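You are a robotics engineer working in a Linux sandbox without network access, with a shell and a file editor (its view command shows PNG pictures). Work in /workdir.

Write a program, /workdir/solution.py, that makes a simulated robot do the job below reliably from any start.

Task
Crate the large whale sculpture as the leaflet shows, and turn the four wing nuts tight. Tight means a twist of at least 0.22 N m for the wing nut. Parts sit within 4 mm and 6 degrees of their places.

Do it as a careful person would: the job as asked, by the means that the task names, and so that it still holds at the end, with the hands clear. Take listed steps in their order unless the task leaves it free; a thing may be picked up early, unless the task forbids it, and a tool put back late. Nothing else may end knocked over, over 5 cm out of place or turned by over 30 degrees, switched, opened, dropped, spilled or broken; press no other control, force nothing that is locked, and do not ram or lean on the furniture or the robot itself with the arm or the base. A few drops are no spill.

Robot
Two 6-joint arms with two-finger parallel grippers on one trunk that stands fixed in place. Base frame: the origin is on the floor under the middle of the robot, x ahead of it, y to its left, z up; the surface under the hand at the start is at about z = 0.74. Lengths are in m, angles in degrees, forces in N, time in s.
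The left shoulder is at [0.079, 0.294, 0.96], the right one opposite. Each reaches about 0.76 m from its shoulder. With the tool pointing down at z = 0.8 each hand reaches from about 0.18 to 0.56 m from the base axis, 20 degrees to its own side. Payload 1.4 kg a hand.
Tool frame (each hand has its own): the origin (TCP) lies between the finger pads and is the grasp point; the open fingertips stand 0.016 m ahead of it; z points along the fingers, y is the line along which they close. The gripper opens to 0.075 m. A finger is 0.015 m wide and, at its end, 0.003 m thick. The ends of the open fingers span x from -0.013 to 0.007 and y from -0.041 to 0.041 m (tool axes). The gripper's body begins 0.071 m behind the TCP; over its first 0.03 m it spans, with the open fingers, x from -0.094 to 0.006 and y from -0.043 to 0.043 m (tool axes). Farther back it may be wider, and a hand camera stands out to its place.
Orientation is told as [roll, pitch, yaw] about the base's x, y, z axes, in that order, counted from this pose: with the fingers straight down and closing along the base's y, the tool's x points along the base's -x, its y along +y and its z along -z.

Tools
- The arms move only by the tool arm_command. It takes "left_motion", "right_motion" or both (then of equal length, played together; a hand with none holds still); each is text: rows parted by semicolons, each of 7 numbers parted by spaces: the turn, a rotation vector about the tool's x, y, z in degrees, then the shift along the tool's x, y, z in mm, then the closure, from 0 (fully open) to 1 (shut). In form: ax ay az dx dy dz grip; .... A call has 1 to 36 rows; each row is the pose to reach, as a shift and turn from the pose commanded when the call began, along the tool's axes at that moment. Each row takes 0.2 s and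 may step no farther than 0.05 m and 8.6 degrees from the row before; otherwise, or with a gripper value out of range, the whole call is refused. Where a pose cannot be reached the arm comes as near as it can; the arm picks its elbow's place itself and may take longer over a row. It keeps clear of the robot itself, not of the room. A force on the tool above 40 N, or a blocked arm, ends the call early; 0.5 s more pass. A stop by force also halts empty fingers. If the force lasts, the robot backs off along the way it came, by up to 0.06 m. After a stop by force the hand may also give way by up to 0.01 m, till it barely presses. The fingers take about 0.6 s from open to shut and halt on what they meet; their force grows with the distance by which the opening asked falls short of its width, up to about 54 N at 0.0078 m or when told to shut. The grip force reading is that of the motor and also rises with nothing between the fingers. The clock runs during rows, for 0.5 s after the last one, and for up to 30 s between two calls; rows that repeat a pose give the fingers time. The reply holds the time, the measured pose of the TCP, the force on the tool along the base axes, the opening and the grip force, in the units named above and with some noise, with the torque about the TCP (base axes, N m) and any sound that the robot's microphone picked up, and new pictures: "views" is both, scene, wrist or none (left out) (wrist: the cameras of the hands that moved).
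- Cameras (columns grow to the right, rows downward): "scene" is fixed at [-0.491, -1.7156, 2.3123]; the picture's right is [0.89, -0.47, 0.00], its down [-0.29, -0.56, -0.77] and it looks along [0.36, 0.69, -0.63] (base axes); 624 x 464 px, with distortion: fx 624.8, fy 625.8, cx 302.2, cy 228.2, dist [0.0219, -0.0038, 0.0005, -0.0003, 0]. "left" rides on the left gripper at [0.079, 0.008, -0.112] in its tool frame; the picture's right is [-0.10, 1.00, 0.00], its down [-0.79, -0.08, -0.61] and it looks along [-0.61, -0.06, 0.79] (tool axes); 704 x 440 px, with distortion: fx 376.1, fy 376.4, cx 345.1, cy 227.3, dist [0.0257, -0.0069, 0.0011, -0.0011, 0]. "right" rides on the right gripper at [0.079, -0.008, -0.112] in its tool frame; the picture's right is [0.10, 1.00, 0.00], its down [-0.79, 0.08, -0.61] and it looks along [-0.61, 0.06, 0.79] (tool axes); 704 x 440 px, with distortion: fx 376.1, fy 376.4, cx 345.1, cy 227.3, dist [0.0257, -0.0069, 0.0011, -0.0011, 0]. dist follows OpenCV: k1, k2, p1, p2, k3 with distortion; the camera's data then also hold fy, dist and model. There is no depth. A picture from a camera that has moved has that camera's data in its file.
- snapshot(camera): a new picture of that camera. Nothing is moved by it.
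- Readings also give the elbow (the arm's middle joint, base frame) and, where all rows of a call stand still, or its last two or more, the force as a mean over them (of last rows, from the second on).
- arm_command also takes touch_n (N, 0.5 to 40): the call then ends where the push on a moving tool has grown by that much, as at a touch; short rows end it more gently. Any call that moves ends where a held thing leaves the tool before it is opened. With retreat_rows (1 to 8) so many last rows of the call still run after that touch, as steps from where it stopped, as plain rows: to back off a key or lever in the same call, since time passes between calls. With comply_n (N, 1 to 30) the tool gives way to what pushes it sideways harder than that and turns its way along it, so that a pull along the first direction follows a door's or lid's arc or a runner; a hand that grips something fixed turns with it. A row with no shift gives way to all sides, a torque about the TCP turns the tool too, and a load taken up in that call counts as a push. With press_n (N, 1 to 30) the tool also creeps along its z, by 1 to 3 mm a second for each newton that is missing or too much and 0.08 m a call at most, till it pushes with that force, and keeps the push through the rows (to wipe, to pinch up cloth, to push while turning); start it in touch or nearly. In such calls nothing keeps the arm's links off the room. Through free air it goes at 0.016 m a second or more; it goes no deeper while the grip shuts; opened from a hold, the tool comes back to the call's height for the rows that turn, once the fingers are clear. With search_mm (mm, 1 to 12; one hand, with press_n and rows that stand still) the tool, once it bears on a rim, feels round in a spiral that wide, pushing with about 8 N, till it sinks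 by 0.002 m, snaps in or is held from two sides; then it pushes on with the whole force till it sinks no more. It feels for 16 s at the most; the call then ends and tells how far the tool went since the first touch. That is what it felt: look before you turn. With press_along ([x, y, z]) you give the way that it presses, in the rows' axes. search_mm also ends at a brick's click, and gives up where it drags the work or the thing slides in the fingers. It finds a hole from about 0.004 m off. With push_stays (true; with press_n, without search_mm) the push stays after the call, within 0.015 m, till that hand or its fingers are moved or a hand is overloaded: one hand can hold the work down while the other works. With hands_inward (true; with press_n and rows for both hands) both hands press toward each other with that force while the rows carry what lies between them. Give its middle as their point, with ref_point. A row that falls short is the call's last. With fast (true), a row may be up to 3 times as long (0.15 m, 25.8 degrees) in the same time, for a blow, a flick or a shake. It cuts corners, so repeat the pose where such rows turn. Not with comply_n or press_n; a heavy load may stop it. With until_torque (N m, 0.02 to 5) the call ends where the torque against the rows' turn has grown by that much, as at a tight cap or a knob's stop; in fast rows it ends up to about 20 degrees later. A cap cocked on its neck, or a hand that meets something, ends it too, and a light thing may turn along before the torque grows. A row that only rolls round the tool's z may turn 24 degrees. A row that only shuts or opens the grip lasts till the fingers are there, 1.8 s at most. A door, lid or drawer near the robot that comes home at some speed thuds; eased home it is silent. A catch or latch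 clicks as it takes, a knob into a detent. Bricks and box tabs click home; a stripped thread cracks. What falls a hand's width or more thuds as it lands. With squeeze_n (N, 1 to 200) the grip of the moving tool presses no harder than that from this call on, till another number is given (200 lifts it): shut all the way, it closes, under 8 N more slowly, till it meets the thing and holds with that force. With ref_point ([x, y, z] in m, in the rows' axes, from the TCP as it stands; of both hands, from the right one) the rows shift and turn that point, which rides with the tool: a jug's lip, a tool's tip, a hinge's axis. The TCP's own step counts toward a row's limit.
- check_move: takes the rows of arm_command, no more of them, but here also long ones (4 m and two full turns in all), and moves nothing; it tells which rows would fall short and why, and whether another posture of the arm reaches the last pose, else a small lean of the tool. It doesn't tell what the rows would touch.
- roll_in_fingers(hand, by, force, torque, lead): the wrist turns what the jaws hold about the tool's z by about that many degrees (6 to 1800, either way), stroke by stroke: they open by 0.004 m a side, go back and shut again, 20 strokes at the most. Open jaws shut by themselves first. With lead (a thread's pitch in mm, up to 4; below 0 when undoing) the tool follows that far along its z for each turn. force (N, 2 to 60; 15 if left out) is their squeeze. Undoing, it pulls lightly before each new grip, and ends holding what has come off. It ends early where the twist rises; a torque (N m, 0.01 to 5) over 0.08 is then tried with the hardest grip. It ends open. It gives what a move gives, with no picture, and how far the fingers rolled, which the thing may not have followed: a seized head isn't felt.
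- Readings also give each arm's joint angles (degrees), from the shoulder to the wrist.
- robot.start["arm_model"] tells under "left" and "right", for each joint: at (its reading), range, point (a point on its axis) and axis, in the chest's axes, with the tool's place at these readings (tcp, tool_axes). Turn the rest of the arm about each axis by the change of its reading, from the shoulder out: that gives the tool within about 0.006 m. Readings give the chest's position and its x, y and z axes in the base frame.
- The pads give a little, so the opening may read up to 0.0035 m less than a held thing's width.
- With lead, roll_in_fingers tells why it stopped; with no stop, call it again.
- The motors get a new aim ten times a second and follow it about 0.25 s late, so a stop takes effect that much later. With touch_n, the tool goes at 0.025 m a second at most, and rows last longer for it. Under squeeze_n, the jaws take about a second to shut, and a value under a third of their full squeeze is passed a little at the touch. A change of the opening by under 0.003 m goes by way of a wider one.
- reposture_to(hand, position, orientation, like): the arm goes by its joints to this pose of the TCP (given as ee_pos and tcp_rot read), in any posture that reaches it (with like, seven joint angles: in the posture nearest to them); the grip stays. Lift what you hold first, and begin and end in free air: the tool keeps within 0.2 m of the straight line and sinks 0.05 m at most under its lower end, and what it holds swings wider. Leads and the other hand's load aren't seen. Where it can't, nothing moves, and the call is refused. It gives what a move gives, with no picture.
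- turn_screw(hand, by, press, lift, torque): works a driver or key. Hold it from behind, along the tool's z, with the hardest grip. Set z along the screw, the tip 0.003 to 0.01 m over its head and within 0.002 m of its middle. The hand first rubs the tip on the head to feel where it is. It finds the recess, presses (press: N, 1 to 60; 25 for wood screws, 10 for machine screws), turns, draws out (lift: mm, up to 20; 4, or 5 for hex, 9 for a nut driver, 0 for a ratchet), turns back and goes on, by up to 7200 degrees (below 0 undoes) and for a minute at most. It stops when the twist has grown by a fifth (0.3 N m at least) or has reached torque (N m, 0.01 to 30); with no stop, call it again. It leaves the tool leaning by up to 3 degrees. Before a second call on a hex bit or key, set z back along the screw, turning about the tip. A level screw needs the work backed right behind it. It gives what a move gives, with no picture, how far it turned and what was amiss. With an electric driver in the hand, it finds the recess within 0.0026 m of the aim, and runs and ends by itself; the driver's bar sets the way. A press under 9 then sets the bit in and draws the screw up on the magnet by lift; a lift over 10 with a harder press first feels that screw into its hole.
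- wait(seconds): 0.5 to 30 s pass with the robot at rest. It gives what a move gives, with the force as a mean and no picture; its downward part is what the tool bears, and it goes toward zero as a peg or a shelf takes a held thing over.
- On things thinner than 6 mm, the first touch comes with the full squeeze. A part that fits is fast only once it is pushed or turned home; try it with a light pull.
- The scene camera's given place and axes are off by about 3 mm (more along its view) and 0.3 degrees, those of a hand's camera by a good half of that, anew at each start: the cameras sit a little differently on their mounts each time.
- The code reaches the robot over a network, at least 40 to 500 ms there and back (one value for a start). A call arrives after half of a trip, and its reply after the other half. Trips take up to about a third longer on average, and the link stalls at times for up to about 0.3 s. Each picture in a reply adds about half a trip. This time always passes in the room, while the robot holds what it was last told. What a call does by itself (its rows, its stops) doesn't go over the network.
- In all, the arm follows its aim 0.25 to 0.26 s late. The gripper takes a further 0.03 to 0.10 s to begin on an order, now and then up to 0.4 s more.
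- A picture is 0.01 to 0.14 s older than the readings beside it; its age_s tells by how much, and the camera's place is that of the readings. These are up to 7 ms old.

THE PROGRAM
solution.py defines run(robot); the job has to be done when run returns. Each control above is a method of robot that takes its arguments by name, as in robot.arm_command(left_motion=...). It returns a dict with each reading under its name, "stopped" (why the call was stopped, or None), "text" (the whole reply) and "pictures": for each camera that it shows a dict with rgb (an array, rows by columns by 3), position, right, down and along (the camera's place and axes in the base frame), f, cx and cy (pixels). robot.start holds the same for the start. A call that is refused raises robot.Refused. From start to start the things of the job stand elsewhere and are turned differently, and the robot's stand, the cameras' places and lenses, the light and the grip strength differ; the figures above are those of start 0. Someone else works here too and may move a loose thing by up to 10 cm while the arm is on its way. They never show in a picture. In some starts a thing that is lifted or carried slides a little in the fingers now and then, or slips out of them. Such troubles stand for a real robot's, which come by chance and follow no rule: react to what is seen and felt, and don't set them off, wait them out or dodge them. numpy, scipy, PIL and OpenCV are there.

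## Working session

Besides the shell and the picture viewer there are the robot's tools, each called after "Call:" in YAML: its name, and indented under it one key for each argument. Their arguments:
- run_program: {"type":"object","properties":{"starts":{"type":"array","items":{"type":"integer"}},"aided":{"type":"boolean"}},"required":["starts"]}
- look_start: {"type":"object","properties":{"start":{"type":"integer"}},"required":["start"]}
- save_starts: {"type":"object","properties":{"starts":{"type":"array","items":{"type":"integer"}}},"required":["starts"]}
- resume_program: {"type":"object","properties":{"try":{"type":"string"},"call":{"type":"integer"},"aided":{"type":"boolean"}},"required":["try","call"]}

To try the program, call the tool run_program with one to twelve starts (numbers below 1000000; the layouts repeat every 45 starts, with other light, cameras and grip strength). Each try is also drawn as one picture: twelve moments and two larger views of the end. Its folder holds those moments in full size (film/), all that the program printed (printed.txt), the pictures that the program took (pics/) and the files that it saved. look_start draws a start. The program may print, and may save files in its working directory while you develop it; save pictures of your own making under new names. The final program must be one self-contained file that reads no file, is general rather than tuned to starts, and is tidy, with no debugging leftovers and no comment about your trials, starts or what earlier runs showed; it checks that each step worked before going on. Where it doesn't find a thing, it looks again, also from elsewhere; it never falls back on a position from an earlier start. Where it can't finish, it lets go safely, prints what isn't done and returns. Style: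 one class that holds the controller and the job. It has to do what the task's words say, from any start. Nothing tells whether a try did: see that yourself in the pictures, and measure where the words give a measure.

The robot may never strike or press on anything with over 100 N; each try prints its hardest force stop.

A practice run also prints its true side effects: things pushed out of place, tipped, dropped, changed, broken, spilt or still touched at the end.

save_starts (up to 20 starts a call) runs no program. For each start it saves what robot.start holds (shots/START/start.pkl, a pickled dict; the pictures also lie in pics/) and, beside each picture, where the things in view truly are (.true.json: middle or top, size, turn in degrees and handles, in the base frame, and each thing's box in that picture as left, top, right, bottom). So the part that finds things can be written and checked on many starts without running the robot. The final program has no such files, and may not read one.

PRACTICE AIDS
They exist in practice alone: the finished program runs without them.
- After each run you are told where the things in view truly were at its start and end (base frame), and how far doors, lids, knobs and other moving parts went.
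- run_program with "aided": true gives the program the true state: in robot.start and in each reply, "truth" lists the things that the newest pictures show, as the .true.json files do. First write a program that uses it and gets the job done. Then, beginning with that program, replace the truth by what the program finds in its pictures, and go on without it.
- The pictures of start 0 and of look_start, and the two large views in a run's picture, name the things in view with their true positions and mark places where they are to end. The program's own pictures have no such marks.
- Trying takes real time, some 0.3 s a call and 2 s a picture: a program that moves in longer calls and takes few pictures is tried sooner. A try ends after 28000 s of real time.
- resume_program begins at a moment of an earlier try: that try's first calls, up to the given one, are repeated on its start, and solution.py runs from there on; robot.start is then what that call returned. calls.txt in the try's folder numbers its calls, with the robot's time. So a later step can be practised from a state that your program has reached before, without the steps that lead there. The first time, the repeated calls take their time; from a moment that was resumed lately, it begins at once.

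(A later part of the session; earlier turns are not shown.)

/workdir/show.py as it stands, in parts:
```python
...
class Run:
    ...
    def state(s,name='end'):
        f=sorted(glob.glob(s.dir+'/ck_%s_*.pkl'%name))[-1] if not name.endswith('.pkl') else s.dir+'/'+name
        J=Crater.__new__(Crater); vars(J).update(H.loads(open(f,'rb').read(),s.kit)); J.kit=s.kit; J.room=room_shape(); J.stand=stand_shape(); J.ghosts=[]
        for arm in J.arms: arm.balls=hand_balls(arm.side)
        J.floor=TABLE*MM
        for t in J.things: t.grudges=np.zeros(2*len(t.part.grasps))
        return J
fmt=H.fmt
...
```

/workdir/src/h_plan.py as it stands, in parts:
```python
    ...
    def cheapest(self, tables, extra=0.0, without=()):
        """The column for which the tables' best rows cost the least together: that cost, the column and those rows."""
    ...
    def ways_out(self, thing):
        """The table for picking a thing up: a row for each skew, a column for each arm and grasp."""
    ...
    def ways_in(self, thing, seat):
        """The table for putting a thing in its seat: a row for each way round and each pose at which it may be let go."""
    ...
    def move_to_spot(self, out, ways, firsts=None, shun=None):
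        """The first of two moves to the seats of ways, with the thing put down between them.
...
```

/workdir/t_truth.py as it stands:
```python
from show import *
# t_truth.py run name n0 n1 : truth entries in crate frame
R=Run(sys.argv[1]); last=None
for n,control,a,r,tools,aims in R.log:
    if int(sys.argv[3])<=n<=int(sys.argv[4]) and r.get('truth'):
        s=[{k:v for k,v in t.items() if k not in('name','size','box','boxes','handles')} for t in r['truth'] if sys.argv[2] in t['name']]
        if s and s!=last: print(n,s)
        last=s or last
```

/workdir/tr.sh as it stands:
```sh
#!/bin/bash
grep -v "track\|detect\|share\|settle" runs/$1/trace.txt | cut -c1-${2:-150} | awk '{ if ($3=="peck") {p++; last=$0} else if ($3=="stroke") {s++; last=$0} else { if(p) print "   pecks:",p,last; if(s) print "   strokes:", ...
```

```bash
cd /workdir && sed -n 401,770p src/g_job.py
```

```text
        gaps = np.minimum(gaps, middles[..., 2] - self.floor - radii + 1 * MM).min(-1)
        # The robot keeps its own distance from its body, and goes by its readings in that.
        local, sizes = spread_hand(arm.balls[::3], width)
        gaps = np.minimum(gaps, gaps_to([(self.stand, pose())], apply(chain(arm.side, q)[6], local), sizes + 8 * MM, 40 * MM).min(-1))
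        other = self.other(arm)
        others, sizes = self.balls(other, np.atleast_2d(other.q if beside is None else beside), other.width, True)
        mine, its = (radii > 7 * MM) | (radii < 2 * MM), (sizes > 7 * MM) | (sizes < 2 * MM)
        apart = cdist(others[:, its].reshape(-1, 3), middles[..., mine, :].reshape(-1, 3)) - np.tile(sizes[its], len(others))[:, None]
        return np.minimum(gaps, (apart.min(0).reshape(*gaps.shape, -1) - radii[mine]).min(-1) - 20 * MM)

    def obstacles(self, *but):
        return self.scenery(*but, *[a.held for a in self.arms if a.held]) + self.ghosts

    # ------------------------------------------------------------ moving

    def send(self, arm, aims, grip=None, **options):
        """Sends joint aims as rows. Returns why the motion was stopped, if it was."""
        arm.grip = arm.grip if grip is None else grip
        poses = chain(arm.side, np.array(aims))[6]
        while len(poses):
            steps = offset(arm.aim, poses[:36])
            turned = np.cumsum(norm(offset(np.concatenate([[arm.aim], poses[:len(steps) - 1]]), poses[:36])[:, 3:]))
            steps = steps[turned < 175 * DEG]
            rows = np.c_[steps[:, 3:] / DEG, steps[:, :3] / MM, np.full(len(steps), arm.grip)]
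            text = ";".join(" ".join(f"{v:.3f}" for v in row) for row in rows)
            reply = self.call("arm_command", **{arm.name + "_motion": text}, **options)
            short = "out of reach" in reply["text"] and np.abs(steps).max() > 1e-4
            if reply["stopped"] or short:
                arm.aim = chain(arm.side, arm.q)[6]
                return reply["stopped"] or FELL_SHORT
            arm.aim, poses = poses[len(steps) - 1], poses[len(steps):]
        return None

    def aim_of(self, arm):
        return joints_for(arm.side, arm.aim)

    def follow(self, arm, path, pace=45 * MM, grip=None, hold=0, **options):
        """Goes along a path of readings, at most pace a row."""
        path = np.vstack([arm.q, path])
        poses = chain(arm.side, path)[6]
        steps = offset(poses[:-1], poses[1:])
        pace = np.broadcast_to(pace, len(path))[1:]
        turns = np.maximum(norm(steps[:, 3:]), np.abs(np.diff(path, axis=0)).max(1))
        time = np.r_[0, np.cumsum(np.maximum(norm(steps[:, :3]) / pace, turns / (pace / MM * 0.11 + 2) / DEG))]
        count = max(1, int(np.ceil(time[-1] + min(time[-1] // 2, 2))))
        marks = np.cumsum(np.minimum(np.minimum(np.arange(1, count + 1), np.arange(count, 0, -1)), 3))
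        rows = np.stack([np.interp(marks / marks[-1] * time[-1], time, joint) for joint in path.T], 1)
        rows[-1] = path[-1]
        return self.drive(arm, rows, grip, hold, **options)

    def drive(self, arm, rows, grip=None, hold=0, push=None, wait=False, **options):
        """Goes through readings, one a row, aiming ahead of each joint by what its friction holds it back.
        push holds the force and torque, about the TCP, that the hand is to bear on something with in each row.
        With wait, the fingers are set before the arm moves."""
        aims, first, way = [], arm.q, np.clip((self.aim_of(arm) - arm.q - arm.sag) / friction(arm.side, arm.q), -1, 1)
        for last, q in zip([first, *rows], rows):
            way = np.where(np.abs(q - last) > 0.04 * DEG, np.sign(q - last), 0.7 * way if len(rows) == 1 else way)
            aims.append(q + arm.sag + friction(arm.side, q) * way)
        if push is not None:
            for k, wrench in enumerate(np.broadcast_to(push, (len(rows), 6))):
                frames = self.frames(arm, rows[k])
                aims[k] = aims[k] + (wrench.reshape(2, 3) @ frames[6][:3, :3]).ravel() @ jacobian(arm.side, frames) / STIFFNESS
        aims = self.within_limits(arm, aims + aims[-1:] * hold, 3 if options.get("fast") else 1)
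        stopped = self.send(arm, [self.aim_of(arm)] * bool(wait) + aims, grip, **options)
        if push is None and not stopped:
            self.learn_sag(arm, np.where(np.abs(arm.q - first) > 0.15 * DEG, way, np.nan))
        return stopped

    def within_limits(self, arm, aims, stride):
        """The aims, with more of them where a step would be too long for one row."""
        result, last = [], self.aim_of(arm)
        for q in aims:
            q = within_range(arm.side, q)
            step = offset(chain(arm.side, last)[6], chain(arm.side, q)[6])
            count = int(max(norm(step[:3]) / (48 * MM), norm(step[3:]) / (8.3 * DEG)) / stride) + 1
            result += [last + (q - last) * (k + 1) / count for k in range(count)]
            last = q
        return result

    def learn_sag(self, arm, way):
        """What is left of the aim's lead beside friction is the load's doing."""
        lead, trail = self.aim_of(arm) - arm.q, friction(arm.side, arm.q)
        moving = np.where(np.isnan(way), arm.sag, lead - trail * np.nan_to_num(way))
        arm.sag = np.clip(arm.sag + 0.3 * (moving - arm.sag), lead - 1.5 * trail, lead + 1.5 * trail).clip(-1.5 * DEG, 1.5 * DEG)

    def line(self, arm, goal, start=None):
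        """The readings along the straight way of the tool to a goal."""
        start = self.tool(arm) if start is None else start
        step = offset(start, goal)
        count = 2 + int(max(norm(step[:3]) / (8 * MM), norm(step[3:]) / (4 * DEG)))
        return self.readings_for(arm, nudge(start, np.outer(np.arange(1, count + 1) / count, step)))

    def slide(self, arm, goal, pace=15 * MM, **options):
        return self.follow(arm, self.line(arm, goal), pace, **options)

    def settle(self, arm, goal, within, point=(0, 0, 0), tries=5):
        """Corrects the tool till a point that rides with it is within so many metres of where it belongs."""
        for attempt in range(tries + 1):
            miss = norm((apply(self.tool(arm), point) - apply(goal, point)) * (1, 1, 0.5))
            if miss < within or attempt == tries:
                return miss
            self.follow(arm, self.readings_for(arm, goal), 6 * MM)

    def set_opening(self, arm, width, **options):
        return self.send(arm, [self.aim_of(arm)], float(np.clip(1 - width / OPEN, 0, 1)), **options)

    def raised(self, arm, q):
        """Postures above and behind q through which the arm may come to it or leave it."""
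        T, result = self.tool(arm, q), []
        inward = unit((self.frames(arm, q)[0][:3, 3] - T[:3, 3]) * (1, 1, 0))
        for height in (T[2, 3] + 0.05, T[2, 3] + 0.11, 0.27):
            tries = shifted(T, EZ * max(height - T[2, 3], 0.02) + np.outer(np.arange(-2, 12) * 0.02, inward))
            postures = self.readings_for(arm, tries)
            costs = strain(postures) + np.abs(np.arange(-2, 12)) * 0.15
            if np.isfinite(costs.min()):
                result.append(postures[costs.argmin()])
        return result

    def escape(self, arm, q, width, scenery):
        """Small steps from the readings q toward open space."""
        ways = unit([(x, y, z) for x in (-1, 0, 1) for y in (-1, 0, 1) for z in (0, 1, 3) if x or y or z]) * 0.021
        path, gap = [q], self.clearance(arm, q, width, scenery, True)
        while gap < 25 * MM and len(path) < 7:
            tries = self.readings_for(arm, shifted(self.tool(arm, path[-1]), np.multiply.outer((1 / 3, 2 / 3, 1), ways)))
            gaps = self.clearance(arm, tries, width, scenery, True)
            usable = np.isfinite(strain(tries[-1])) & (gaps.min(0) > gap - 1 * MM)
            if not usable.any():
                break
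            best = np.where(usable, gaps.mean(0) + 0.3 * ways[:, 2], -np.inf).argmax()
            path, gap = path + [tries[-1, best]], gaps[-1, best]
        return path

    def detours(self, arm, q, width, scenery):
        """A few postures round the readings q toward which the room grows fastest."""
        sizes = np.outer(np.linspace(0.3, 2, 300), np.radians([8, 8, 8, 12, 12, 15]))
        steps = np.random.default_rng(0).standard_normal((300, 6)) * sizes
        steps = steps[np.isfinite(strain(q + steps))]
        gaps = self.clearance(arm, q + np.multiply.outer((0.15, 0.3, 0.6, 1), steps), width, scenery, True)
        return q + steps[np.argsort(-gaps.sum(0) - 3 * gaps.min(0))[:3]]

    def route(self, arm, goal, width):
        """The shortest of some ways through joint space that keeps clear, with the gap at each of its steps."""
        scenery, start = self.obstacles(), arm.q
        ends = self.tool(arm, np.array([start, goal]))[:, :3, 3]
        gaps_at_ends = self.clearance(arm, np.array([start, goal]), width, scenery, True)
        middles, known = [[], *[[np.radians([a, 5, 75, 75, 90, a])] for a in (0, 30)]], {}

        def leg(a, b):
            key = (a.tobytes(), b.tobytes())
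            if key not in known:
                length = norm(np.subtract(*self.tool(arm, np.array([a, b]))[:, :3, 3]))
                count = 2 + int(max(np.abs(b - a).max() / (3 * DEG), length / 0.012))
                path = a + np.outer(np.arange(1, count + 1) / count, b - a)
                gaps = self.clearance(arm, path, width, scenery, True)
                away = norm(self.tool(arm, path)[:, None, :3, 3] - ends)
                wanted = np.minimum((gaps_at_ends - 3 * MM + 0.2 * away).min(1), 28 * MM)
                known[key] = Record(path=path, gaps=gaps, spare=(gaps - wanted).min())
            return known[key]

        def exits(end, wide):
            firsts = [[end], self.escape(arm, end, width, scenery)]
            firsts = firsts[:1 + (len(firsts[1]) > 1)] + [[end, q] for q in (self.detours(arm, end, width, scenery) if wide else ())]
            return [first + more for first in firsts for more in [[]] + [[q] for q in self.raised(arm, first[-1])]]

        spare, best = -np.inf, None
        for wide in (False, True):
            outs, ins = exits(start, wide), exits(goal, wide)
            ways = [a + m + b[::-1] for a in outs for b in ins for m in middles]
            ways.sort(key=lambda way: norm(np.diff(way, axis=0) * (1, 1, 1, 0.6, 0.5, 0.3)).sum() + 0.05 * len(way))
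            for way in ways:
                pairs = list(zip(way, way[1:]))
                if spare < 0 and all(leg(a, b).spare > spare for a, b in [pairs[-1], *pairs]):
                    best = [leg(a, b) for a, b in pairs]
                    spare = min(part.spare for part in best)
            gaps = np.concatenate([part.gaps for part in best])
            if spare >= 0 or gaps.min() >= min(4 * MM, gaps_at_ends.min() - 3 * MM):
                return np.vstack([part.path for part in best]), gaps
        raise RuntimeError("there is no clear way for the " + arm.name + " arm")

    def make_room(self, arm, postures):
        """Parks the other arm if it is in the way of these postures."""
        near, parked = (self.clearance(arm, postures, OPEN, [], True, beside) for beside in (None, PARKED))
        if (near < np.minimum(parked, 15 * MM)).any() and not self.other(arm).held:
            self.park(self.other(arm))

    def travel(self, arm, goal, width=None):
        """Goes to the readings goal by a clear way, slowly where it is narrow, with the fingers set to a width first."""
        other, width = self.other(arm), arm.width if width is None else width
        if goal is not PARKED:
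            self.make_room(arm, goal)
        change, widest = not arm.held and abs(width - arm.width) > 2 * MM, max(width, arm.width)
        if change and self.clearance(arm, arm.q, widest, self.obstacles()) < 4 * MM:
            self.follow(arm, self.escape(arm, arm.q, widest, self.obstacles()), 12 * MM)
        for last in (goal is PARKED or self.parked(other) or other.held, True):
            try:
                path, gaps = self.route(arm, goal, width)
                pace = np.clip(8 * MM + 1.1 * np.r_[gaps[0], gaps], 12 * MM, 45 * MM)
                if stopped := self.follow(arm, path, pace, 1 - width / OPEN if change else None, wait=change):
                    raise RuntimeError(f"the {arm.name} arm was stopped on its way: {stopped}")
                return self.arrive(arm, goal)
            except RuntimeError:
                if last:
                    raise
                self.park(other)

    def arrive(self, arm, goal):
        """An arm that ends a free motion far from its goal has lost track of its aim, and takes it up anew."""
        if norm(self.tool(arm)[:3, 3] - self.tool(arm, goal)[:3, 3]) > 12 * MM and norm(arm.force) < 7:
            arm.aim, arm.sag = chain(arm.side, arm.q)[6], np.zeros(6)
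            self.follow(arm, [goal], 10 * MM)

    @staticmethod
    def parked(arm):
        return np.abs(PARKED - arm.q).max() < 4 * DEG

    def park(self, arm):
        """Folds the arm out of the way at its own side."""
        if not self.parked(arm):
            self.travel(arm, PARKED)

    def vantage(self, arm, points, ranges, slant, beside=None):
        """The best posture, or None, from which the camera sees these points; slant gives the cost of each line of sight."""
        target, other = points.mean(0), self.other(arm)
        heading = np.arctan2(*(target - self.frames(arm)[0][:3, 3])[1::-1])
        turns = np.array([tool_turn(heading / DEG + yaw, tilt) for yaw in range(-105, 106, 15) for tilt in range(-20, 56, 10)])
        ray = arm.mount[:3, :3] @ unit([*((np.array((345, 95)) - arm.lens.c) / arm.lens.f), 1])
        tries = np.concatenate([pose(target - turns @ (arm.mount[:3, 3] + r * ray), turns) for r in ranges])
        postures = np.vstack([arm.q, self.readings_for(arm, tries)])
        postures = postures[np.isfinite(strain(postures))]
        cameras = self.tool(arm, postures) @ arm.mount
        sights = target - cameras[:, :3, 3]
        costs = (strain(postures) + slant(unit(sights)) + 0.1 * norm(postures - arm.q) + 0.2 * (norm(postures - arm.q) > 0)
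                 + 4 * np.maximum(norm(sights) - ranges[0], 0))
        shown = self.sight(arm, cameras, points) > 0
        order = np.argsort(costs + 4 * (1 - shown.mean(1)))[:120]
        order = order[self.clearance(arm, postures[order], 0.02, self.obstacles(), True, beside) > 25 * MM]
        middles, radii = self.balls(other, other.q if beside is None else np.atleast_2d(beside)[-1], other.width)
        for k in order:
            eye = cameras[k, :3, 3]
            rays = unit(points - eye)
            along = np.clip((middles - eye) @ rays.T, 0, norm(points - eye))
            shown[k] &= (norm(middles[:, None] - eye - along[..., None] * rays) > radii[:, None] + 3 * MM).all(0)
            for shape, T in self.obstacles():
                shown[k] &= ~hidden(shape, apply(inv(T), eye), apply(inv(T), points))
        order = order[shown[order].any(1)]
        return postures[min(order, key=lambda k: costs[k] + 4 * (1 - shown[k].mean()))] if len(order) else None

    def look_at(self, arm, points, ranges):
        """Takes the camera to a good place above some points; the view, or None if there is no such place."""
        goal = self.vantage(arm, np.atleast_2d(points), ranges, lambda sights: 4 * (1 + sights[:, 2]), PARKED)
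        if goal is None:
            return None
        self.park(self.other(arm))
        self.travel(arm, goal, None if arm.held else 0.0)
        return self.picture(arm)

    # ------------------------------------------------------------ finding things

    def scan(self, points, wishes):
        """Takes the view that shows the most of the points that are wished for, and lessens the wish for these."""
        options = []
        for arm in self.arms:
            cameras = self.tool(arm, arm.lookouts) @ arm.mount
            some = np.flatnonzero(wishes > 0.02 * wishes.max())[::1 + len(points) // 500]
            gains = self.sight(arm, cameras, points[some]) @ wishes[some]
            way = norm(arm.lookouts - arm.q) + 2.0 * (not self.parked(self.other(arm)))
            options += [(gains[k] / (1 + 0.15 * way[k]), arm, arm.lookouts[k]) for k in np.argsort(-gains)[:60]]
        for _, arm, goal in sorted(options, key=lambda option: -option[0]):
            if self.clearance(arm, goal, 0.0, self.obstacles(), True, PARKED) > 30 * MM:
                self.park(self.other(arm))
                self.travel(arm, goal, None if arm.held else 0.0)
                view = self.picture(arm)
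                self.track(view, self.base)
                view.T = self.tool(arm) @ arm.mount
                shown = np.minimum(2 * self.sight(arm, view.T, points), 1)
                for shape, T in self.scenery():
                    shown[hidden(shape, apply(inv(T), view.T[:3, 3]), apply(inv(T), points))] *= 0.4
                wishes *= 1 - 0.8 * shown
                return view
        raise RuntimeError("no arm can get to a place to look from")

    def sight(self, arm, cameras, points):
        """How well each camera pose shows each point past the shut fingers, from 0 to 1."""
        local = apply(inv(cameras), points)
        steep = (cameras[..., None, 2, 3] - points[:, 2]) / norm(local)
        inside = arm.lens.free[cells(arm.lens, pixels(arm.lens, local))] * (local[..., 2] > 0.05)
        inside *= ~self.under_platform(arm, cameras[..., None, :3, 3], points - cameras[..., None, :3, 3])
        return inside * np.clip(0.36 / norm(local), 0, 1) ** 2 * steep ** 2

    def keep_high(self, high):
        """While a tall thing may stand anywhere, the hands stay above its height."""
        self.floor = (TABLE + 90 * high) * MM

    def first_sight(self, arm):
        """Looks for the base, to learn the arm's errors."""
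        for x, y, reach in ((0, 0, 0.45), (-0.06, -0.09, 0.45), (0.06, 0.09, 0.45), (0.08, -0.08, 0.35), (-0.08, 0.08, 0.35)):
            view = self.look_at(arm, (x, y, 0), (reach, reach + 0.05, reach - 0.05))
            if view and self.find_base(view):
                return
        raise RuntimeError("the " + arm.name + " hand's camera does not find the base")

    def inspect(self, views, parts, near, reach):
        """Takes a close look at the likeliest place, within about reach of near, that is neither bare nor explained."""
        points = grid(self.bench, 4 * MM, (TABLE + 3) * MM)
        bodies = [apply(T, corners) for shape, T in self.scenery() for corners in shape.corners]
        worth, coloured = 1.0 * (gaps_to([(self.room, pose()), *self.scenery()], points, 0.0, 8 * MM) > 5 * MM), False
        for view in views:
            at, masks, known = cells(view, project(view, points)), self.colours(view), silhouette(view, bodies, 3)
            shown = (view.free[at] > 0) & (known[at] == 0)
            coloured = coloured | shown & np.any([masks[part.colour][at] for part in parts], 0)
            worth *= (1 - masks["mat"][at]) * np.where(shown & (norm(points - view.T[:3, 3]) < 0.28), 0.15, 1)
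            worth *= np.where(norm(points - getattr(view, "target", EZ)) < 0.03, 0.1, 1)
        image = (worth * (0.3 + coloured)).reshape(len(np.unique(points[:, 1])), -1)
        worth = (cv2.GaussianBlur(image, (0, 0), 1.8) - 0.7 * cv2.GaussianBlur(image, (0, 0), 9)).ravel()
        target = points[(worth * np.exp(-(norm(points[:, :2] - near[:2]) / reach) ** 2)).argmax()]
        for arm in self.arms if target[1] > 0.06 else self.arms[::-1]:
            if view := self.look_at(arm, target + CUBE * (0.02, 0.02, 0), (0.21, 0.26, 0.32, 0.4)):
                self.track(view, self.base)
                view.T, view.target = self.tool(arm) @ arm.mount, target
                return views.append(view)

    def survey(self):
        """Looks over the bench till all parts are found; those that are not count as lost."""
        kit, points = self.kit, grid(BENCH, 15 * MM, (TABLE + 2) * MM)
        wishes, views, missing = 1.0 * (distance(kit.base.shape, points) > 0), [], []
        self.keep_high(True)
        for arm in self.arms:
            self.first_sight(arm)
        for looks in (9, 1, 2, 2, 2, 2):
            views += [self.scan(points, wishes) for _ in range(looks)]
            for _ in range(2 if missing else 0):
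                self.inspect(views, missing, np.zeros(3), 0.5)
            fine = grid(BENCH, 5 * MM, TABLE * MM)
            bare = np.any([self.colours(view)["mat"][cells(view, project(view, fine))] for view in views], 0)
            self.bench = np.percentile(fine[bare, :2], (0.3, 99.7), 0)
            missing = self.identify(views)
            self.keep_high(any(part is not kit.nut for part in missing))
            if not missing:
                break
            inside = (np.clip(points[:, :2], *self.bench) == points[:, :2]).all(1)
            mat = np.any([self.colours(view)["mat"][cells(view, project(view, points))] for view in views], 0)
            wishes = np.where(mat, 0.05, 1) * inside * (gaps_to(self.scenery(), points, 0.0, 8 * MM) > 5 * MM) * (wishes + 0.05)
        self.keep_high(False)
        for name, (filled, empty) in kit.racks.items():
            if among(filled, missing):
                raise LookupError("the rack of " + name + " slats cannot be found")
            rack = self.of_kind(filled)[0]
            rack.part = empty
            for place in rack_places():
                self.add_thing(getattr(kit, name), rack.T @ place, self.resting(rack.T, 3, 1))
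        for part in missing:
            self.add_thing(part, pose(-EZ), spread(1, 1)).lost = True

    def identify(self, views):
        """Searches the views for the parts that are not yet known, the large ones first; gives those still missing."""
        kit = self.kit
        wanted = [(kit.racks["long"][0], 1), (kit.racks["short"][0], 1), (kit.lid, 1), (kit.whale, 1), (kit.post, 4),
                  (kit.cradle, 2), (kit.nut, 4)]
        for part, count in wanted:
            for rests in (part.rests[:1], part.rests[1:]):
                missing = count - len(self.of_kind(part))
                for fit in self.detect(views, part, rests, self.bench + [[-0.015], [0.015]], missing) if missing and rests else ():
                    self.add_thing(part, fit.T, self.resting(fit.T, 3, 2))
        return [part for part, count in wanted for _ in range(count - len(self.of_kind(part)))]

    def of_kind(self, part):
        return [thing for thing in self.things if thing.part is part]
```

```bash
cd /workdir && ./tr.sh 039_start104 130 | awk '/MOVE long/{c++} c>=4' | head -34; python t_truth.py 039_start104 "long slat" 335 420 | python -c "
import sys,ast
for l in sys.stdin:
    n,s=l.split(' ',1); s=ast.literal_eval(s); s=[x for x in s if x['centre'][2]>0.84]
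    if s: print(n,*[(x['centre'],x['yaw'],x['tilt'],x['foot_top_z']) for x in s])" | head -30
```

```text
[338 742] MOVE long slat (-76.8 290.2 -20.7|-0.4 -0.2 5.5) l6/6:0.0 pinch [ 0.  0. 30.] to (-63.0 0.0 44.0|0.0 0.0 90.0)
[346 757] grip w 7.0
[352 776] felt [ 4.3  2.  -9.2] [ 4.2  2.9 -4.4] F [-3.  2.  4.] w 7.0
[353 777] dip (1, 1) [ 4.9  0.4 -8.1] [ 4.8  1.6 -4.5] F [-3.  2.  3.] w 7.0
[357 788] felt [ 2.6  1.2 -8.5] [ 2.6  3.5 -5.6] F [-2.  2.  1.] w 7.0
[358 788] dip (-1, 1) [ 2.7  0.5 -9.3] [ 2.6  3.4 -4.6] F [-3.  2.  1.] w 7.0
[362 800] felt [  3.9  14.3 -10.6] [ 3.8 11.9 -5.1] F [-3.  2.  1.] w 7.0
[363 800] dip (1, 1) [  4.3  15.8 -11.7] [ 4.1 13.1 -5.4] F [-4.  2.  1.] w 7.0
[367 811] felt [-1.3  0.9 -7.3] [-1.3  2.3 -6.9] F [-2.  2.  2.] w 7.0
[368 812] dip (-1, 1) [-1.   0.3 -7.4] [-1.   2.  -5.2] F [-2.  2.  1.] w 7.0
[372 823] felt [  2.3  14.4 -11.3] [ 2.3 13.9 -7.6] F [-4.  3.  0.] w 7.0
[373 824] dip (1, 1) [  1.4  15.5 -10.9] [ 1.4 14.6 -7.8] F [-4.  2.  1.] w 7.0
[377 835] felt [-1.4  0.9 -7.5] [-1.4  1.7 -7.2] F [-3.  2.  1.] w 7.0
[378 836] dip (-1, 1) [-0.9  0.3 -8.4] [-0.9  1.7 -5.1] F [-2.  2.  1.] w 7.0
[382 848] felt [  4.4   8.1 -10.5] [ 4.4  8.5 -5.6] F [-2.  2.  1.] w 7.0
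[383 848] dip (1, 1) [  4.4   8.3 -10.5] [ 4.4  8.8 -5.8] F [-3.  2.  1.] w 7.0
[387 859] felt [-1.9  0.6 -7.9] [-1.9  1.3 -7. ] F [-1.  2.  1.] w 7.0
[388 860] dip (-1, 1) [-1.5  0.2 -8.9] [-1.5  1.2 -5.4] F [-2.  2.  1.] w 7.0
[388 860] TROUBLE RuntimeError('the long slat does not go into its place') put_in
[394 875] down [1.  1.4 0.4] [ 0.1 -0.2  0.1] F [-1. -2.  6.] w 7.0
[397 879] MOVE long slat (-155.9 455.6 -25.7|0.0 -0.0 89.8) l6/6:0.4 pinch [ 0.  0. 30.] to (-63.0 0.0 44.0|0.0 0.0 90.0)
[404 895] grip w 7.0
[409 910] felt [ -1.5   0.9 -14.3] [ -1.5   0.7 -13.8] F [-2.  3. -0.] w 7.0
[410 911] dip (1, 1) [ -0.7   0.6 -17.1] [-0.8  0.7 -9.5] F [-2.  2. -1.] w 7.0
[411 914] bottom [0.9 0.5 2.5] [-0.2 -0.3 -0. ] F [-2.  3.  0.] w 7.0
[414 919] search ['0.95/81', '0.95/81'] F [ 0.  0. -1.] w 16.3
[414 919]   search long slat True [-0.67 -0.55 -3.02  0.41  0.39  0.26]
[414 919] left [ 0.1  0.  -0. ] [-0.   0.1 57.3] F [ 0.  0. -1.] w 16.3
[414 919] MOVE short slat (27.4 405.5 -20.3|-0.3 0.1 175.5) l6/6:0.0 pinch [ 0.  0. 30.] to (0.0 118.0 44.0|0.0 0.0 0.0)
[420 932] grip w 7.3
[427 950] felt [ -0.9   0.1 -13.9] [ -0.9   0.6 -14.4] F [-2.  1. -1.] w 7.3
[429 952] dip (1, 1) [ -0.8  -0.3 -14.6] [ -0.8   0.4 -14.6] F [-1.  1. -1.] w 7.3
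[430 956] bottom [-0.1  0.1  0.3] [ 0. -0. -0.] F [-1.  2.  3.] w 7.3
[434 960] search ['0.88/193', '0.88/193'] F [-1. -0. -0.] w 0.0
350 ([0.339, -0.065, 0.895], -90.0, 12, [0.87, 0.92])
352 ([0.343, -0.058, 0.874], -90.0, 3, [0.847, 0.901])
354 ([0.343, -0.058, 0.888], -90.0, 2, [0.861, 0.914])
355 ([0.344, -0.06, 0.891], -90.0, 12, [0.862, 0.921])
357 ([0.342, -0.06, 0.874], -90.0, 3, [0.846, 0.901])
359 ([0.342, -0.058, 0.886], -89.0, 3, [0.859, 0.914])
360 ([0.344, -0.063, 0.895], -90.0, 12, [0.871, 0.92])
362 ([0.331, -0.059, 0.873], -91.0, 4, [0.844, 0.901])
364 ([0.331, -0.058, 0.893], -91.0, 4, [0.865, 0.922])
365 ([0.344, -0.059, 0.895], -90.0, 12, [0.865, 0.925])
367 ([0.343, -0.063, 0.874], -90.0, 3, [0.847, 0.901])
369 ([0.343, -0.062, 0.881], -90.0, 3, [0.854, 0.909])
370 ([0.344, -0.063, 0.898], -90.0, 12, [0.875, 0.921])
372 ([0.33, -0.061, 0.871], -91.0, 3, [0.843, 0.899])
374 ([0.33, -0.061, 0.889], -91.0, 3, [0.861, 0.917])
375 ([0.344, -0.057, 0.894], -90.0, 13, [0.864, 0.925])
377 ([0.343, -0.063, 0.873], -90.0, 3, [0.846, 0.901])
379 ([0.343, -0.063, 0.888], -90.0, 3, [0.861, 0.916])
380 ([0.344, -0.063, 0.893], -90.0, 11, [0.87, 0.917])
382 ([0.336, -0.058, 0.872], -90.0, 3, [0.843, 0.901])
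384 ([0.336, -0.058, 0.889], -90.0, 4, [0.86, 0.917])
385 ([0.343, -0.06, 0.894], -90.0, 13, [0.862, 0.925])
387 ([0.343, -0.064, 0.873], -90.0, 3, [0.845, 0.901])
390 ([0.344, -0.064, 0.893], -90.0, 3, [0.865, 0.92])
407 ([0.34, -0.063, 0.895], 90.0, 12, [0.869, 0.922])
409 ([0.344, -0.064, 0.864], 90.0, 1, [0.841, 0.887])
```

```bash
cd /workdir && cat t_why3.py; cat src/f_arm.py | sed -n 60,175p; cat > tmp/q.py <<'E'
from show import *
R=Run('039_start111'); J=R.state('end')
for t in J.things:
    if t.part.name=='cradle': print(fmt(t.T),t.lost,t.seat is not None)
t=[t for t in J.things if t.part.name=='cradle' and not t.seat][0]
out=J.ways_out(t); print(np.isfinite(out.costs).sum(), J.cheapest([out]))
seat=[s for s in J.steps['cradles'] if not s.done][0]
w=J.ways_in(t,seat); print(np.isfinite(w.costs).sum(), J.cheapest([w]))
m=J.move_to_spot(out,[w]); print(m.cost)
m=J.move_to_spot(out,[]); print(m.cost)
E
PYTHONPATH=. python tmp/q.py
```

```text
from show import *
def fresh(J):
    for arm in J.arms: arm.lookouts=lookouts(arm.side)
    return J
def why(J,tab,a,n=8):
    arm=J.arms[a]; own=tab.arms==a; T=tab.tools[own]; rise=tab.rise[own]; op=tab.openings[own]; C=tab.costs[own]
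    poses=np.array([T,shifted(T,np.outer(rise,EZ)),T@pose(EZ*-STANDOFF)]); q=J.readings_for(arm,poses)
    room=np.minimum(q-LIMITS[0],LIMITS[1]-q)/DEG; worst=room.min((0,2)); worst[T[:,2,2]>0.1]=-999
    ok=np.flatnonzero(worst>2); print(arm.name,'feasible',len(ok),'of',len(T))
    if not len(ok): return
    G=np.array([J.clearance(arm,q[:,ok],op[ok],sc,beside=PARKED).min(0)/MM for sc in ([],[(J.base.part.shape,pose())],J.obstacles(tab.thing,J.base))])
    idx=np.argwhere(own)
    for j in np.argsort(-G.min(0))[:n]:
        k=ok[j]; r,c=idx[k]; g=c%len(tab.thing.part.grasps)
        print('  tilt %.0f row %d pinch'%(H.tilt(T[k]),r),tab.thing.part.pinches[g]/MM,'w %.0f'%(tab.thing.part.widths[g]/MM),'z',T[k][:3,2],'y',T[k][:3,1],'room %.0f j%d'%(worst[k],room[:,k].min(0).argmin()+1),'gaps none/base/rest',G[:,j].round(0),'cost %.1f'%C[k])
if __name__=='__main__':
    R=Run('034_start60'); J=R.state(); nut=[t for t in J.of_kind(J.kit.nut) if not t.seat][0]; print(fmt(nut.T),apply(inv(J.root(J.right)),nut.T[:3,3]))
    for a in (0,1): why(J,J.ways_out(nut),a)
    R=Run('034_start45'); J=R.state(); 
    for p in [t for t in J.of_kind(J.kit.post) if not t.seat]:
        print(fmt(p.T),apply(inv(J.root(J.right)),p.T[:3,3]))
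        for a in (0,1): why(J,J.ways_out(p),a,5)
    """The joint angles that put the tool at T; the elbow is straight where T is out of reach."""
    w = apply(T, (-0.044, 0, -0.1663)) - shoulder(side)
    q1 = np.arctan2(w[..., 1], w[..., 0])
    z = (about(2, -q1) @ T)[..., :3, 2]
    q5 = np.arccos(np.clip(side * z[..., 1], -1, 1))
    pitch = wrap(np.arctan2(z[..., 0], z[..., 2]) - np.pi / 2) + np.pi / 2
    out, up = np.hypot(w[..., 0], w[..., 1]) - 0.02 - 0.074 * np.sin(pitch), w[..., 2] - 0.074 * np.cos(pitch)
    upper, fore = 0.264, np.hypot(0.06, 0.245)
    bend = np.arccos(np.clip((out ** 2 + up ** 2 - upper ** 2 - fore ** 2) / (2 * upper * fore), -1, 1))
    q2 = np.arctan2(out, up) - np.arctan2(fore * np.sin(bend), upper + fore * np.cos(bend))
    q3 = bend + np.arctan2(0.06, 0.245)
    x = (about(0, -side * q5) @ about(1, -pitch) @ about(2, -q1) @ T)[..., :3, 0]
    return np.stack([side * q1, q2, q3, pitch - q2 - q3, q5, np.arctan2(-x[..., 2], x[..., 0])], -1)


def within_range(side, q):
    """The posture within the joints' range that puts the tool nearest to where q puts it."""
    goal, weights = chain(side, q)[6], np.repeat([1 / MM, 5 / DEG], 3)
    q, held = q.copy(), np.zeros(6, bool)
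    while (beyond := np.clip(q, *LIMITS) - q).any():
        worst = np.abs(beyond).argmax()
        q[worst], held[worst] = np.clip(q, *LIMITS)[worst], True
        for _ in range(3):
            frames = chain(side, q)
            A = (jacobian(side, frames) * weights[:, None])[:, ~held]
            q[~held] += np.linalg.solve(A.T @ A + 100 * np.eye(A.shape[1]), A.T @ (offset(frames[6], goal) * weights))
    return q


def weight_torques(side, frames, load=0.0):
    """The torque on each joint from the arm's own weight and from a load in newtons."""
    points, axes = joint_axes(side, frames)
    links = (points[..., 1:4, :] + points[..., 2:5, :]) / 2
    places = [*np.moveaxis(links, -2, 0), points[..., 4, :], apply(frames[6], (-0.035, 0, -0.1)), frames[6][..., :3, 3]]
    torques = 0
    for place, newtons, last in zip(places, (12.8, 8.8, 4.4, 3.4, 7.8, load), (1, 2, 3, 4, 5, 5)):
        arm = place[..., None, :] - points
        torques = torques + newtons * (arm[..., 0] * axes[..., 1] - arm[..., 1] * axes[..., 0]) * (np.arange(6) <= last)
    return torques


def friction(side, q):
    """How far each moving joint trails its aim; the shoulder's friction grows with its load."""
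    load = abs(weight_torques(side, chain(side, q))[1])
    return np.radians([0.18, 0.12 + 0.055 * load, 0.33, 0.26, 0.22, 0.28])


def strain(q, margin=2):
    """How awkward a posture is: infinite beyond the joints' range, and growing toward its ends."""
    room = np.minimum(q - LIMITS[0], LIMITS[1] - q) / DEG
    cost = (np.maximum(1 - room / (10, 10, 18, 7, 30, 10), 0) ** 2).sum(-1)
    return np.where(room.min(-1) > margin, cost, np.inf)


def finger_bodies(width):
    """The corners of the convex pieces of the fingers and of the gripper's body, in the tool's frame."""
    pieces = ([(6.5, 16, 0, 3), (-5, 16, 0, 3), (-29, -10, 0.5, 7), (7, -10, 0.5, 7)],
              [(7, -10, 0.5, 7), (-29, -10, 0.5, 7), (-55, -36, 1.5, 17), (-55, -61, 2, 25), (8.5, -61, 2, 25), (8, -51, 2, 25)],
              [(-55, -36, 1.5, 17), (-96, -51, 2, 25), (-96, -61, 2, 25), (-55, -61, 2, 25)])
    bodies = [np.array([(x, s * (width / MM / 2 + y), z) for x, z, *faces in piece for y in faces]) * MM
              for piece in pieces for s in (1, -1)]
    return bodies + [np.array([(x, y, z) for x in (7, -97) for y in (-half, half) for z in levels]) * MM
                     for half, levels in ((43, (-71, -86)), (37, (-61, -71)))]


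def fingertip_shape():
    """The outline of the open fingers' ends as the hand's camera sees it."""
    pieces = block(rectangle(100, 90, -45), -86, -80)
    for s in (1, -1):
        line = np.array([(7, 44.6, -10), (6.5, 40.3, 16.5), (6.5, 37.5, 16), (-4.5, 37.5, 16), (-27, 37.5, -10)]) * (1, s, 1)
        pieces += [piece for a, b in zip(line, line[1:]) for piece in edge(a, b, EX, -EZ)]
    return make_shape(pieces, 1.5)


def tool_turn(heading, tilt, yaw=0.0):
    """The tool's axes when it leans by tilt toward the heading and is rolled by yaw; all in degrees."""
    return turn(EZ * heading * DEG) @ turn(EY * -tilt * DEG) @ turn(EZ * yaw * DEG) * (-1, 1, -1)


def lookouts(side):
    """Postures well above the bench from which to search it."""
    poses = [pose(shoulder(side) + (radius, 0, height), tool_turn(0, tilt, yaw)) for radius in (0.26, 0.34, 0.42, 0.5)
             for height in (0.0, 0.07, 0.14) for tilt in (-12, 4, 20, 35) for yaw in (-70, -35, 0, 35, 70)]
    postures = joints_for(side, np.array(poses))
    postures = postures[strain(postures) < 0.3]
    return np.concatenate([postures + np.eye(6)[0] * heading * DEG for heading in range(-60, 70, 14)])


def hand_balls(side):
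    """Balls that cover the hand: middle, radius and the finger (1, -1, or 0 for none) that each moves with."""
    balls = []
    for z, edge_x, thick in ((14.4, -6.5, 3.2), (9, -11.5, 4), (2, -18, 5), (-7, -26, 6.5), (-19, -38, 11), (-33, -52, 17),
                             (-48, -80, 24)):
        r = thick / 2
        for x in np.linspace(7 - r, edge_x + r, int((7 - edge_x - thick) / max(4.5, 1.4 * r)) + 2):
            balls += [(x, s * r, z, r, s) for s in (1, -1)]
    balls += [(x, y, -73, 15, 0) for x in (-4, -30, -57, -84) for y in (-32, -11, 11, 32)]
    balls += [(-46, 0, z, 34, 0) for z in (-110, -145, -180)] + [(x, -4 * side, -119, 8, 0) for x in (0, 20, 40, 58)]
    return np.array(balls + [(83, -8 * side, -118, 17, 0)]) * (MM, MM, MM, MM, 1)


def spread_hand(balls, width):
    """Middles and radii of the hand's balls at an opening."""
    return balls[:, :3] + np.multiply.outer(width, balls[:, 4:] * EY / 2), balls[:, 3]


def arm_balls(frames):
    """Middles and radii of balls that cover the upper arm, the forearm and the wrist."""
    links = ((1, [(0, 0, 160, 40), (0, 0, 210, 40)]),
             (2, [(0, 0, 0, 50), (-55, 33, 32, 47), (-55, -33, 32, 47), (-60, 0, 85, 41), (-58, 0, 140, 41), (-62, 0, 195, 43),
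                  (-58, 0, 250, 54)]),
             (4, [(0, 0, 0, 36), (-70, 0, 0, 46)]))
    middles = [apply(frames[k], np.array(balls)[:, :3] * MM) for k, balls in links]
    return np.concatenate(middles, -2), np.array([ball[3] for _, balls in links for ball in balls]) * MMTraceback (most recent call last):
  File "/workdir/tmp/q.py", line 1, in <module>
    from show import *
  File "/workdir/show.py", line 1, in <module>
    from dev import *
  File "/workdir/dev.py", line 5, in <module>
    exec(compile(_src,'all.py','exec'))
    ~~~~^^^^^^^^^^^^^^^^^^^^^^^^^^^^^^^
  File "all.py", line 10, in <module>
    import cv2
ModuleNotFoundError: No module named 'cv2'
```

```bash
cd /workdir && mv tmp/q.py q.py && python q.py; sed -n '/^def make_shape/,$p' src/c_shape.py; sed -n '/^def edge_support/,$p' src/e_view.py
```

```text
(0.2 -64.0 -4.3|0.1 0.1 0.1) False True
(-11.7 4.1 8.6|90.0 -0.3 -3.6) False False
1353 (np.float64(2.616976850033261), np.int64(1875), [np.int64(0)])
140 (np.float64(0.49766501685596487), np.int64(1500), [np.int64(1)])
inf
inf
def make_shape(pieces, pitch, wide=1.0):
    """Samples the pieces every pitch millimetres into arrays in metres; its tubes are so much wider along y."""
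    edges, tubes, planes, corners = [np.zeros((0, 12))], [np.zeros((0, 9))], [], []
    for kind, data in pieces:
        if kind == "solid":
            planes.append(np.unique(ConvexHull(data * MM).equations.round(6), axis=0))
            corners.append(data * MM)
            continue
        step = data[1] - data[0]
        n = max(1, round(norm(step) / pitch))
        line = (data[0] + np.outer((np.arange(n) + 0.5) / n, step)) * MM
        if kind == "edge":
            edges.append(np.c_[line, np.tile(np.r_[unit(step), data[2], data[3]], (n, 1))])
        else:
            tubes += [np.c_[line, np.tile(np.r_[unit(step[:3]), step[3] / norm(step[:3]), side], (n, 1))]
                      for side in (1, -1)]
    most = max(len(p) for p in planes)
    low, high = np.vstack(corners).min(0), np.vstack(corners).max(0)
    shape = Record(edges=np.vstack(edges), tubes=np.vstack(tubes), corners=corners, middle=(low + high) / 2,
                   half=(high - low) / 2, pitch=pitch, stretch=np.array([1, wide, 1]),
                   planes=np.array([p[np.arange(most) % len(p)] for p in planes]))
    trial = np.random.default_rng(0).uniform(low, high, (1500, 3))
    shape.core = trial[distance(shape, trial) < -1.2 * MM][:24]
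    return shape


def outline(shape, eye, every=1):
    """Points and tangents of the shape's edges, and which of them face each eye; all in the shape's frame."""
    E, U, eye = shape.edges[::every], shape.tubes[::every | 1], eye[..., None, :]
    ray = unit(eye - E[:, :3])
    facing = np.maximum((ray * E[:, 6:9]).sum(-1), (ray * E[:, 9:12]).sum(-1)) > 0.08
    points, tangents = np.broadcast_to(E[:, :3], ray.shape), np.broadcast_to(E[:, 3:6], ray.shape)
    if not len(U):
        return points, tangents, facing
    ray = unit(eye / shape.stretch - U[:, :3])
    across = U[:, 4:7] - ray * (ray * U[:, 4:7]).sum(-1, keepdims=True)
    lean = np.clip(U[:, 7] / np.maximum(norm(across), 0.02), -1, 1)[..., None]
    normal = U[:, 8:] * np.sqrt(1 - lean ** 2) * np.cross(ray, unit(across)) - lean * unit(across)
    return (np.concatenate([points, (U[:, :3] + U[:, 3:4] * normal) * shape.stretch], -2),
            np.concatenate([tangents, np.cross(ray, normal) * shape.stretch], -2),
            np.concatenate([facing, np.abs(lean[..., 0]) < 1], -1))


def distance(shape, points):
    """A lower bound of each point's distance from the shape, below zero inside it."""
    planes = shape.planes.reshape(-1, 4).astype(np.float32)
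    heights = planes[:, :3] @ points.reshape(-1, 3).T.astype(np.float32) + planes[:, 3:]
    return heights.reshape(*shape.planes.shape[:2], -1).max(1).min(0).reshape(points.shape[:-1])


def gaps_to(scenery, middles, radii, most):
    """The gap, up to most, between each ball and the nearest of some [(shape, pose)]."""
    points, radii = np.ascontiguousarray(middles.reshape(-1, 3).T), np.broadcast_to(radii, middles.shape[:-1]).ravel()
    gaps, low, high = np.full(len(radii), most), (points - radii).min(1), (points + radii).max(1)
    for shape, T in scenery:
        middle, half = apply(T, shape.middle), np.abs(T[:3, :3]) @ shape.half + most
        if (middle + half > low).all() and (middle - half < high).all():
            local = T[:3, :3].T @ (points - middle[:, None])
            near = np.flatnonzero((np.abs(local) - shape.half[:, None]).max(0) - radii < gaps)
            if len(near):
                gaps[near] = np.minimum(gaps[near], distance(shape, local[:, near].T + shape.middle) - radii[near])
    return gaps.reshape(middles.shape[:-1])


def hidden(shape, eye, points):
    """Which points lie behind the shape; all in the shape's frame."""
    length = norm(points - eye)
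    rays = (points - eye) / length[:, None]
    depth, radius = rays @ (shape.middle - eye), norm(shape.half)
    near = np.flatnonzero((np.sum((shape.middle - eye) ** 2) - depth ** 2 < radius ** 2) & (depth - radius < length))
    result = np.zeros(len(points), bool)
    if len(near):
        slope = np.tensordot(rays[near], shape.planes[..., :3], (1, 2)) + 1e-12
        t = -(shape.planes[..., :3] @ eye + shape.planes[..., 3] + 0.4 * MM) / slope
        enter = np.maximum(np.where(slope < 0, t, -np.inf).max(2), 0)
        leave = np.minimum(np.where(slope > 0, t, np.inf).min(2), length[near, None])
        result[near] = (enter < leave).any(1)
    return result
def edge_support(view, shape, tries, blur, mask=None, most=120):
    """For each pose in tries, the summed strength of the shape's edges and their number, as parts of all its edges."""
    every = max(1, (len(shape.edges) + len(shape.tubes)) // most)
    mask, strength, number = view.free if mask is None else mask, [], []
    for T in np.array_split(tries, 1 + len(tries) // 1000):
        points, tangents, facing = outline(shape, apply(inv(T), view.T[:3, 3]), every)
        uv, normals, _ = trace(view, points, tangents, T)
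        direction = np.round(np.arctan2(normals[..., 1], normals[..., 0]) * 8 / np.pi).astype(int) % 8
        row, column = cells(view, uv)
        seen = facing & (mask[row, column] > 0)
        total = np.maximum(facing.sum(1), 1)
        strength.append((slope_map(view, blur)[direction, row, column] * seen).sum(1) / 255 / total)
        number.append(seen.sum(1) / total)
    return np.concatenate(strength), np.concatenate(number)


def climb(score, T, cov, blurs, count=250):
    """Random search round T, from coarse to fine, for the pose with the best score(tries, blur)."""
    rng, best = np.random.default_rng(0), 0.0
    for blur in blurs:
        steps = rng.standard_normal((count, 6)) @ np.linalg.cholesky(cov + 1e-14 * np.eye(6)).T
        steps[0] = 0
        scores = score(nudge(T, steps), blur)
        elite = steps[np.argsort(-scores)[:count // 12]]
        T, best, cov = nudge(T, elite[0]), scores.max(), 0.6 * np.cov(elite.T) + 0.12 * cov
    return T, best


def nearest_edges(view, uv, normals, reach):
    """For each pixel, the offset along its normal of the most fitting edge, and that edge's weight."""
    steps = np.arange(-reach - 1.5, reach + 1.6, 0.5)
    line = uv[:, None] + normals[:, None] * steps[:, None]
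    side = normals[:, None, ::-1] * (1, -1)
    profile = sum(sample(view.smooth, line + k * side) for k in (-1.2, 0, 1.2)) / 3
    slope = norm(profile[:, 2:] - profile[:, :-2])
    strength = slope[:, 1:-1] * 10 / np.sqrt(profile[:, 2:-2].mean(2) + 10)
    peak = (slope[:, 1:-1] >= slope[:, :-2]) & (slope[:, 1:-1] > slope[:, 2:])
    weight = peak * view.free[cells(view, line[:, 2:-2])] * strength ** 2 / (strength ** 2 + 36)
    best, k = (weight * np.exp(-(steps[2:-2] / reach) ** 2)).argmax(1), np.arange(len(uv))
    a, b, c = slope[k, best], slope[k, best + 1], slope[k, best + 2]
    return steps[best + 2] + 0.25 * (a - c) / np.minimum(a - 2 * b + c, -1e-6) * peak[k, best], weight[k, best]


def pixel_jacobian(view, points, normals, T):
    """How far the pixels of points in the frame T move along their normals as T is nudged."""
    C = inv(view.T) @ T
    X = apply(C, points)
    g = np.c_[normals * view.f, -(normals * view.f * X[:, :2]).sum(1) / X[:, 2]] / X[:, 2:] @ C[:3, :3]
    return np.c_[g, np.cross(points, g)]


def fit_shape(views, shape, T, cov, others=(), reaches=(5, 3, 2, 2), start=None):
    """Fits the shape's pose to pictures; cov is how far T may be off. share is the part of the edges that was found."""
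    prior, now = np.linalg.inv(cov), T if start is None else start
    for reach in reaches:
        matches = []
        for view in views:
            points, tangents = visible_edges(view, shape, now, others)
            if len(points) >= 6:
                uv, normals, length = trace(view, points, tangents, now)
                gap, weight = nearest_edges(view, uv, normals, reach)
                size = np.minimum(length * shape.pitch / 4, 1)
                matches.append((view, points, normals, uv + normals * gap[:, None], weight, size))
        if not matches:
            return Record(T=T, info=np.zeros((6, 6)), share=0.0, seen=0.0)
        weight, size = (np.concatenate([m[k] for m in matches]) for k in (4, 5))
        outward = (np.vstack([m[1] for m in matches]) - shape.middle) / shape.half
        for _ in range(4):
            miss = np.concatenate([((found - project(v, apply(now, p))) * n).sum(1) for v, p, n, found, *_ in matches])
            J = np.vstack([pixel_jacobian(v, p, n, now) for v, p, n, *_ in matches])
            J = np.c_[J, miss, J[:, :3] * outward * SWELL]
            A = J.T @ (J * (size * weight / (1 + (miss / (0.3 * reach)) ** 2) ** 2)[:, None])
            A = A[:7, :7] - A[:7, 7:] @ np.linalg.solve(A[7:, 7:] + np.eye(3), A[7:, :7])
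            info = A[:6, :6]
            now = nudge(now, np.linalg.solve(info + prior, A[:6, 6] - prior @ offset(T, now)))
    good = (np.abs(miss) < 1.2) * np.minimum(weight * 2, 1)
    return Record(T=now, info=info, share=(good * size).sum() / size.sum(), seen=size.sum())


def tints(view):
    """Red and blue against green, as logarithms, and the brightness."""
    image = np.log(cv2.GaussianBlur(view.smooth, (0, 0), 1.0) + 6)
    return image[..., 0] - image[..., 1], image[..., 2] - image[..., 1], image[..., 1]
```

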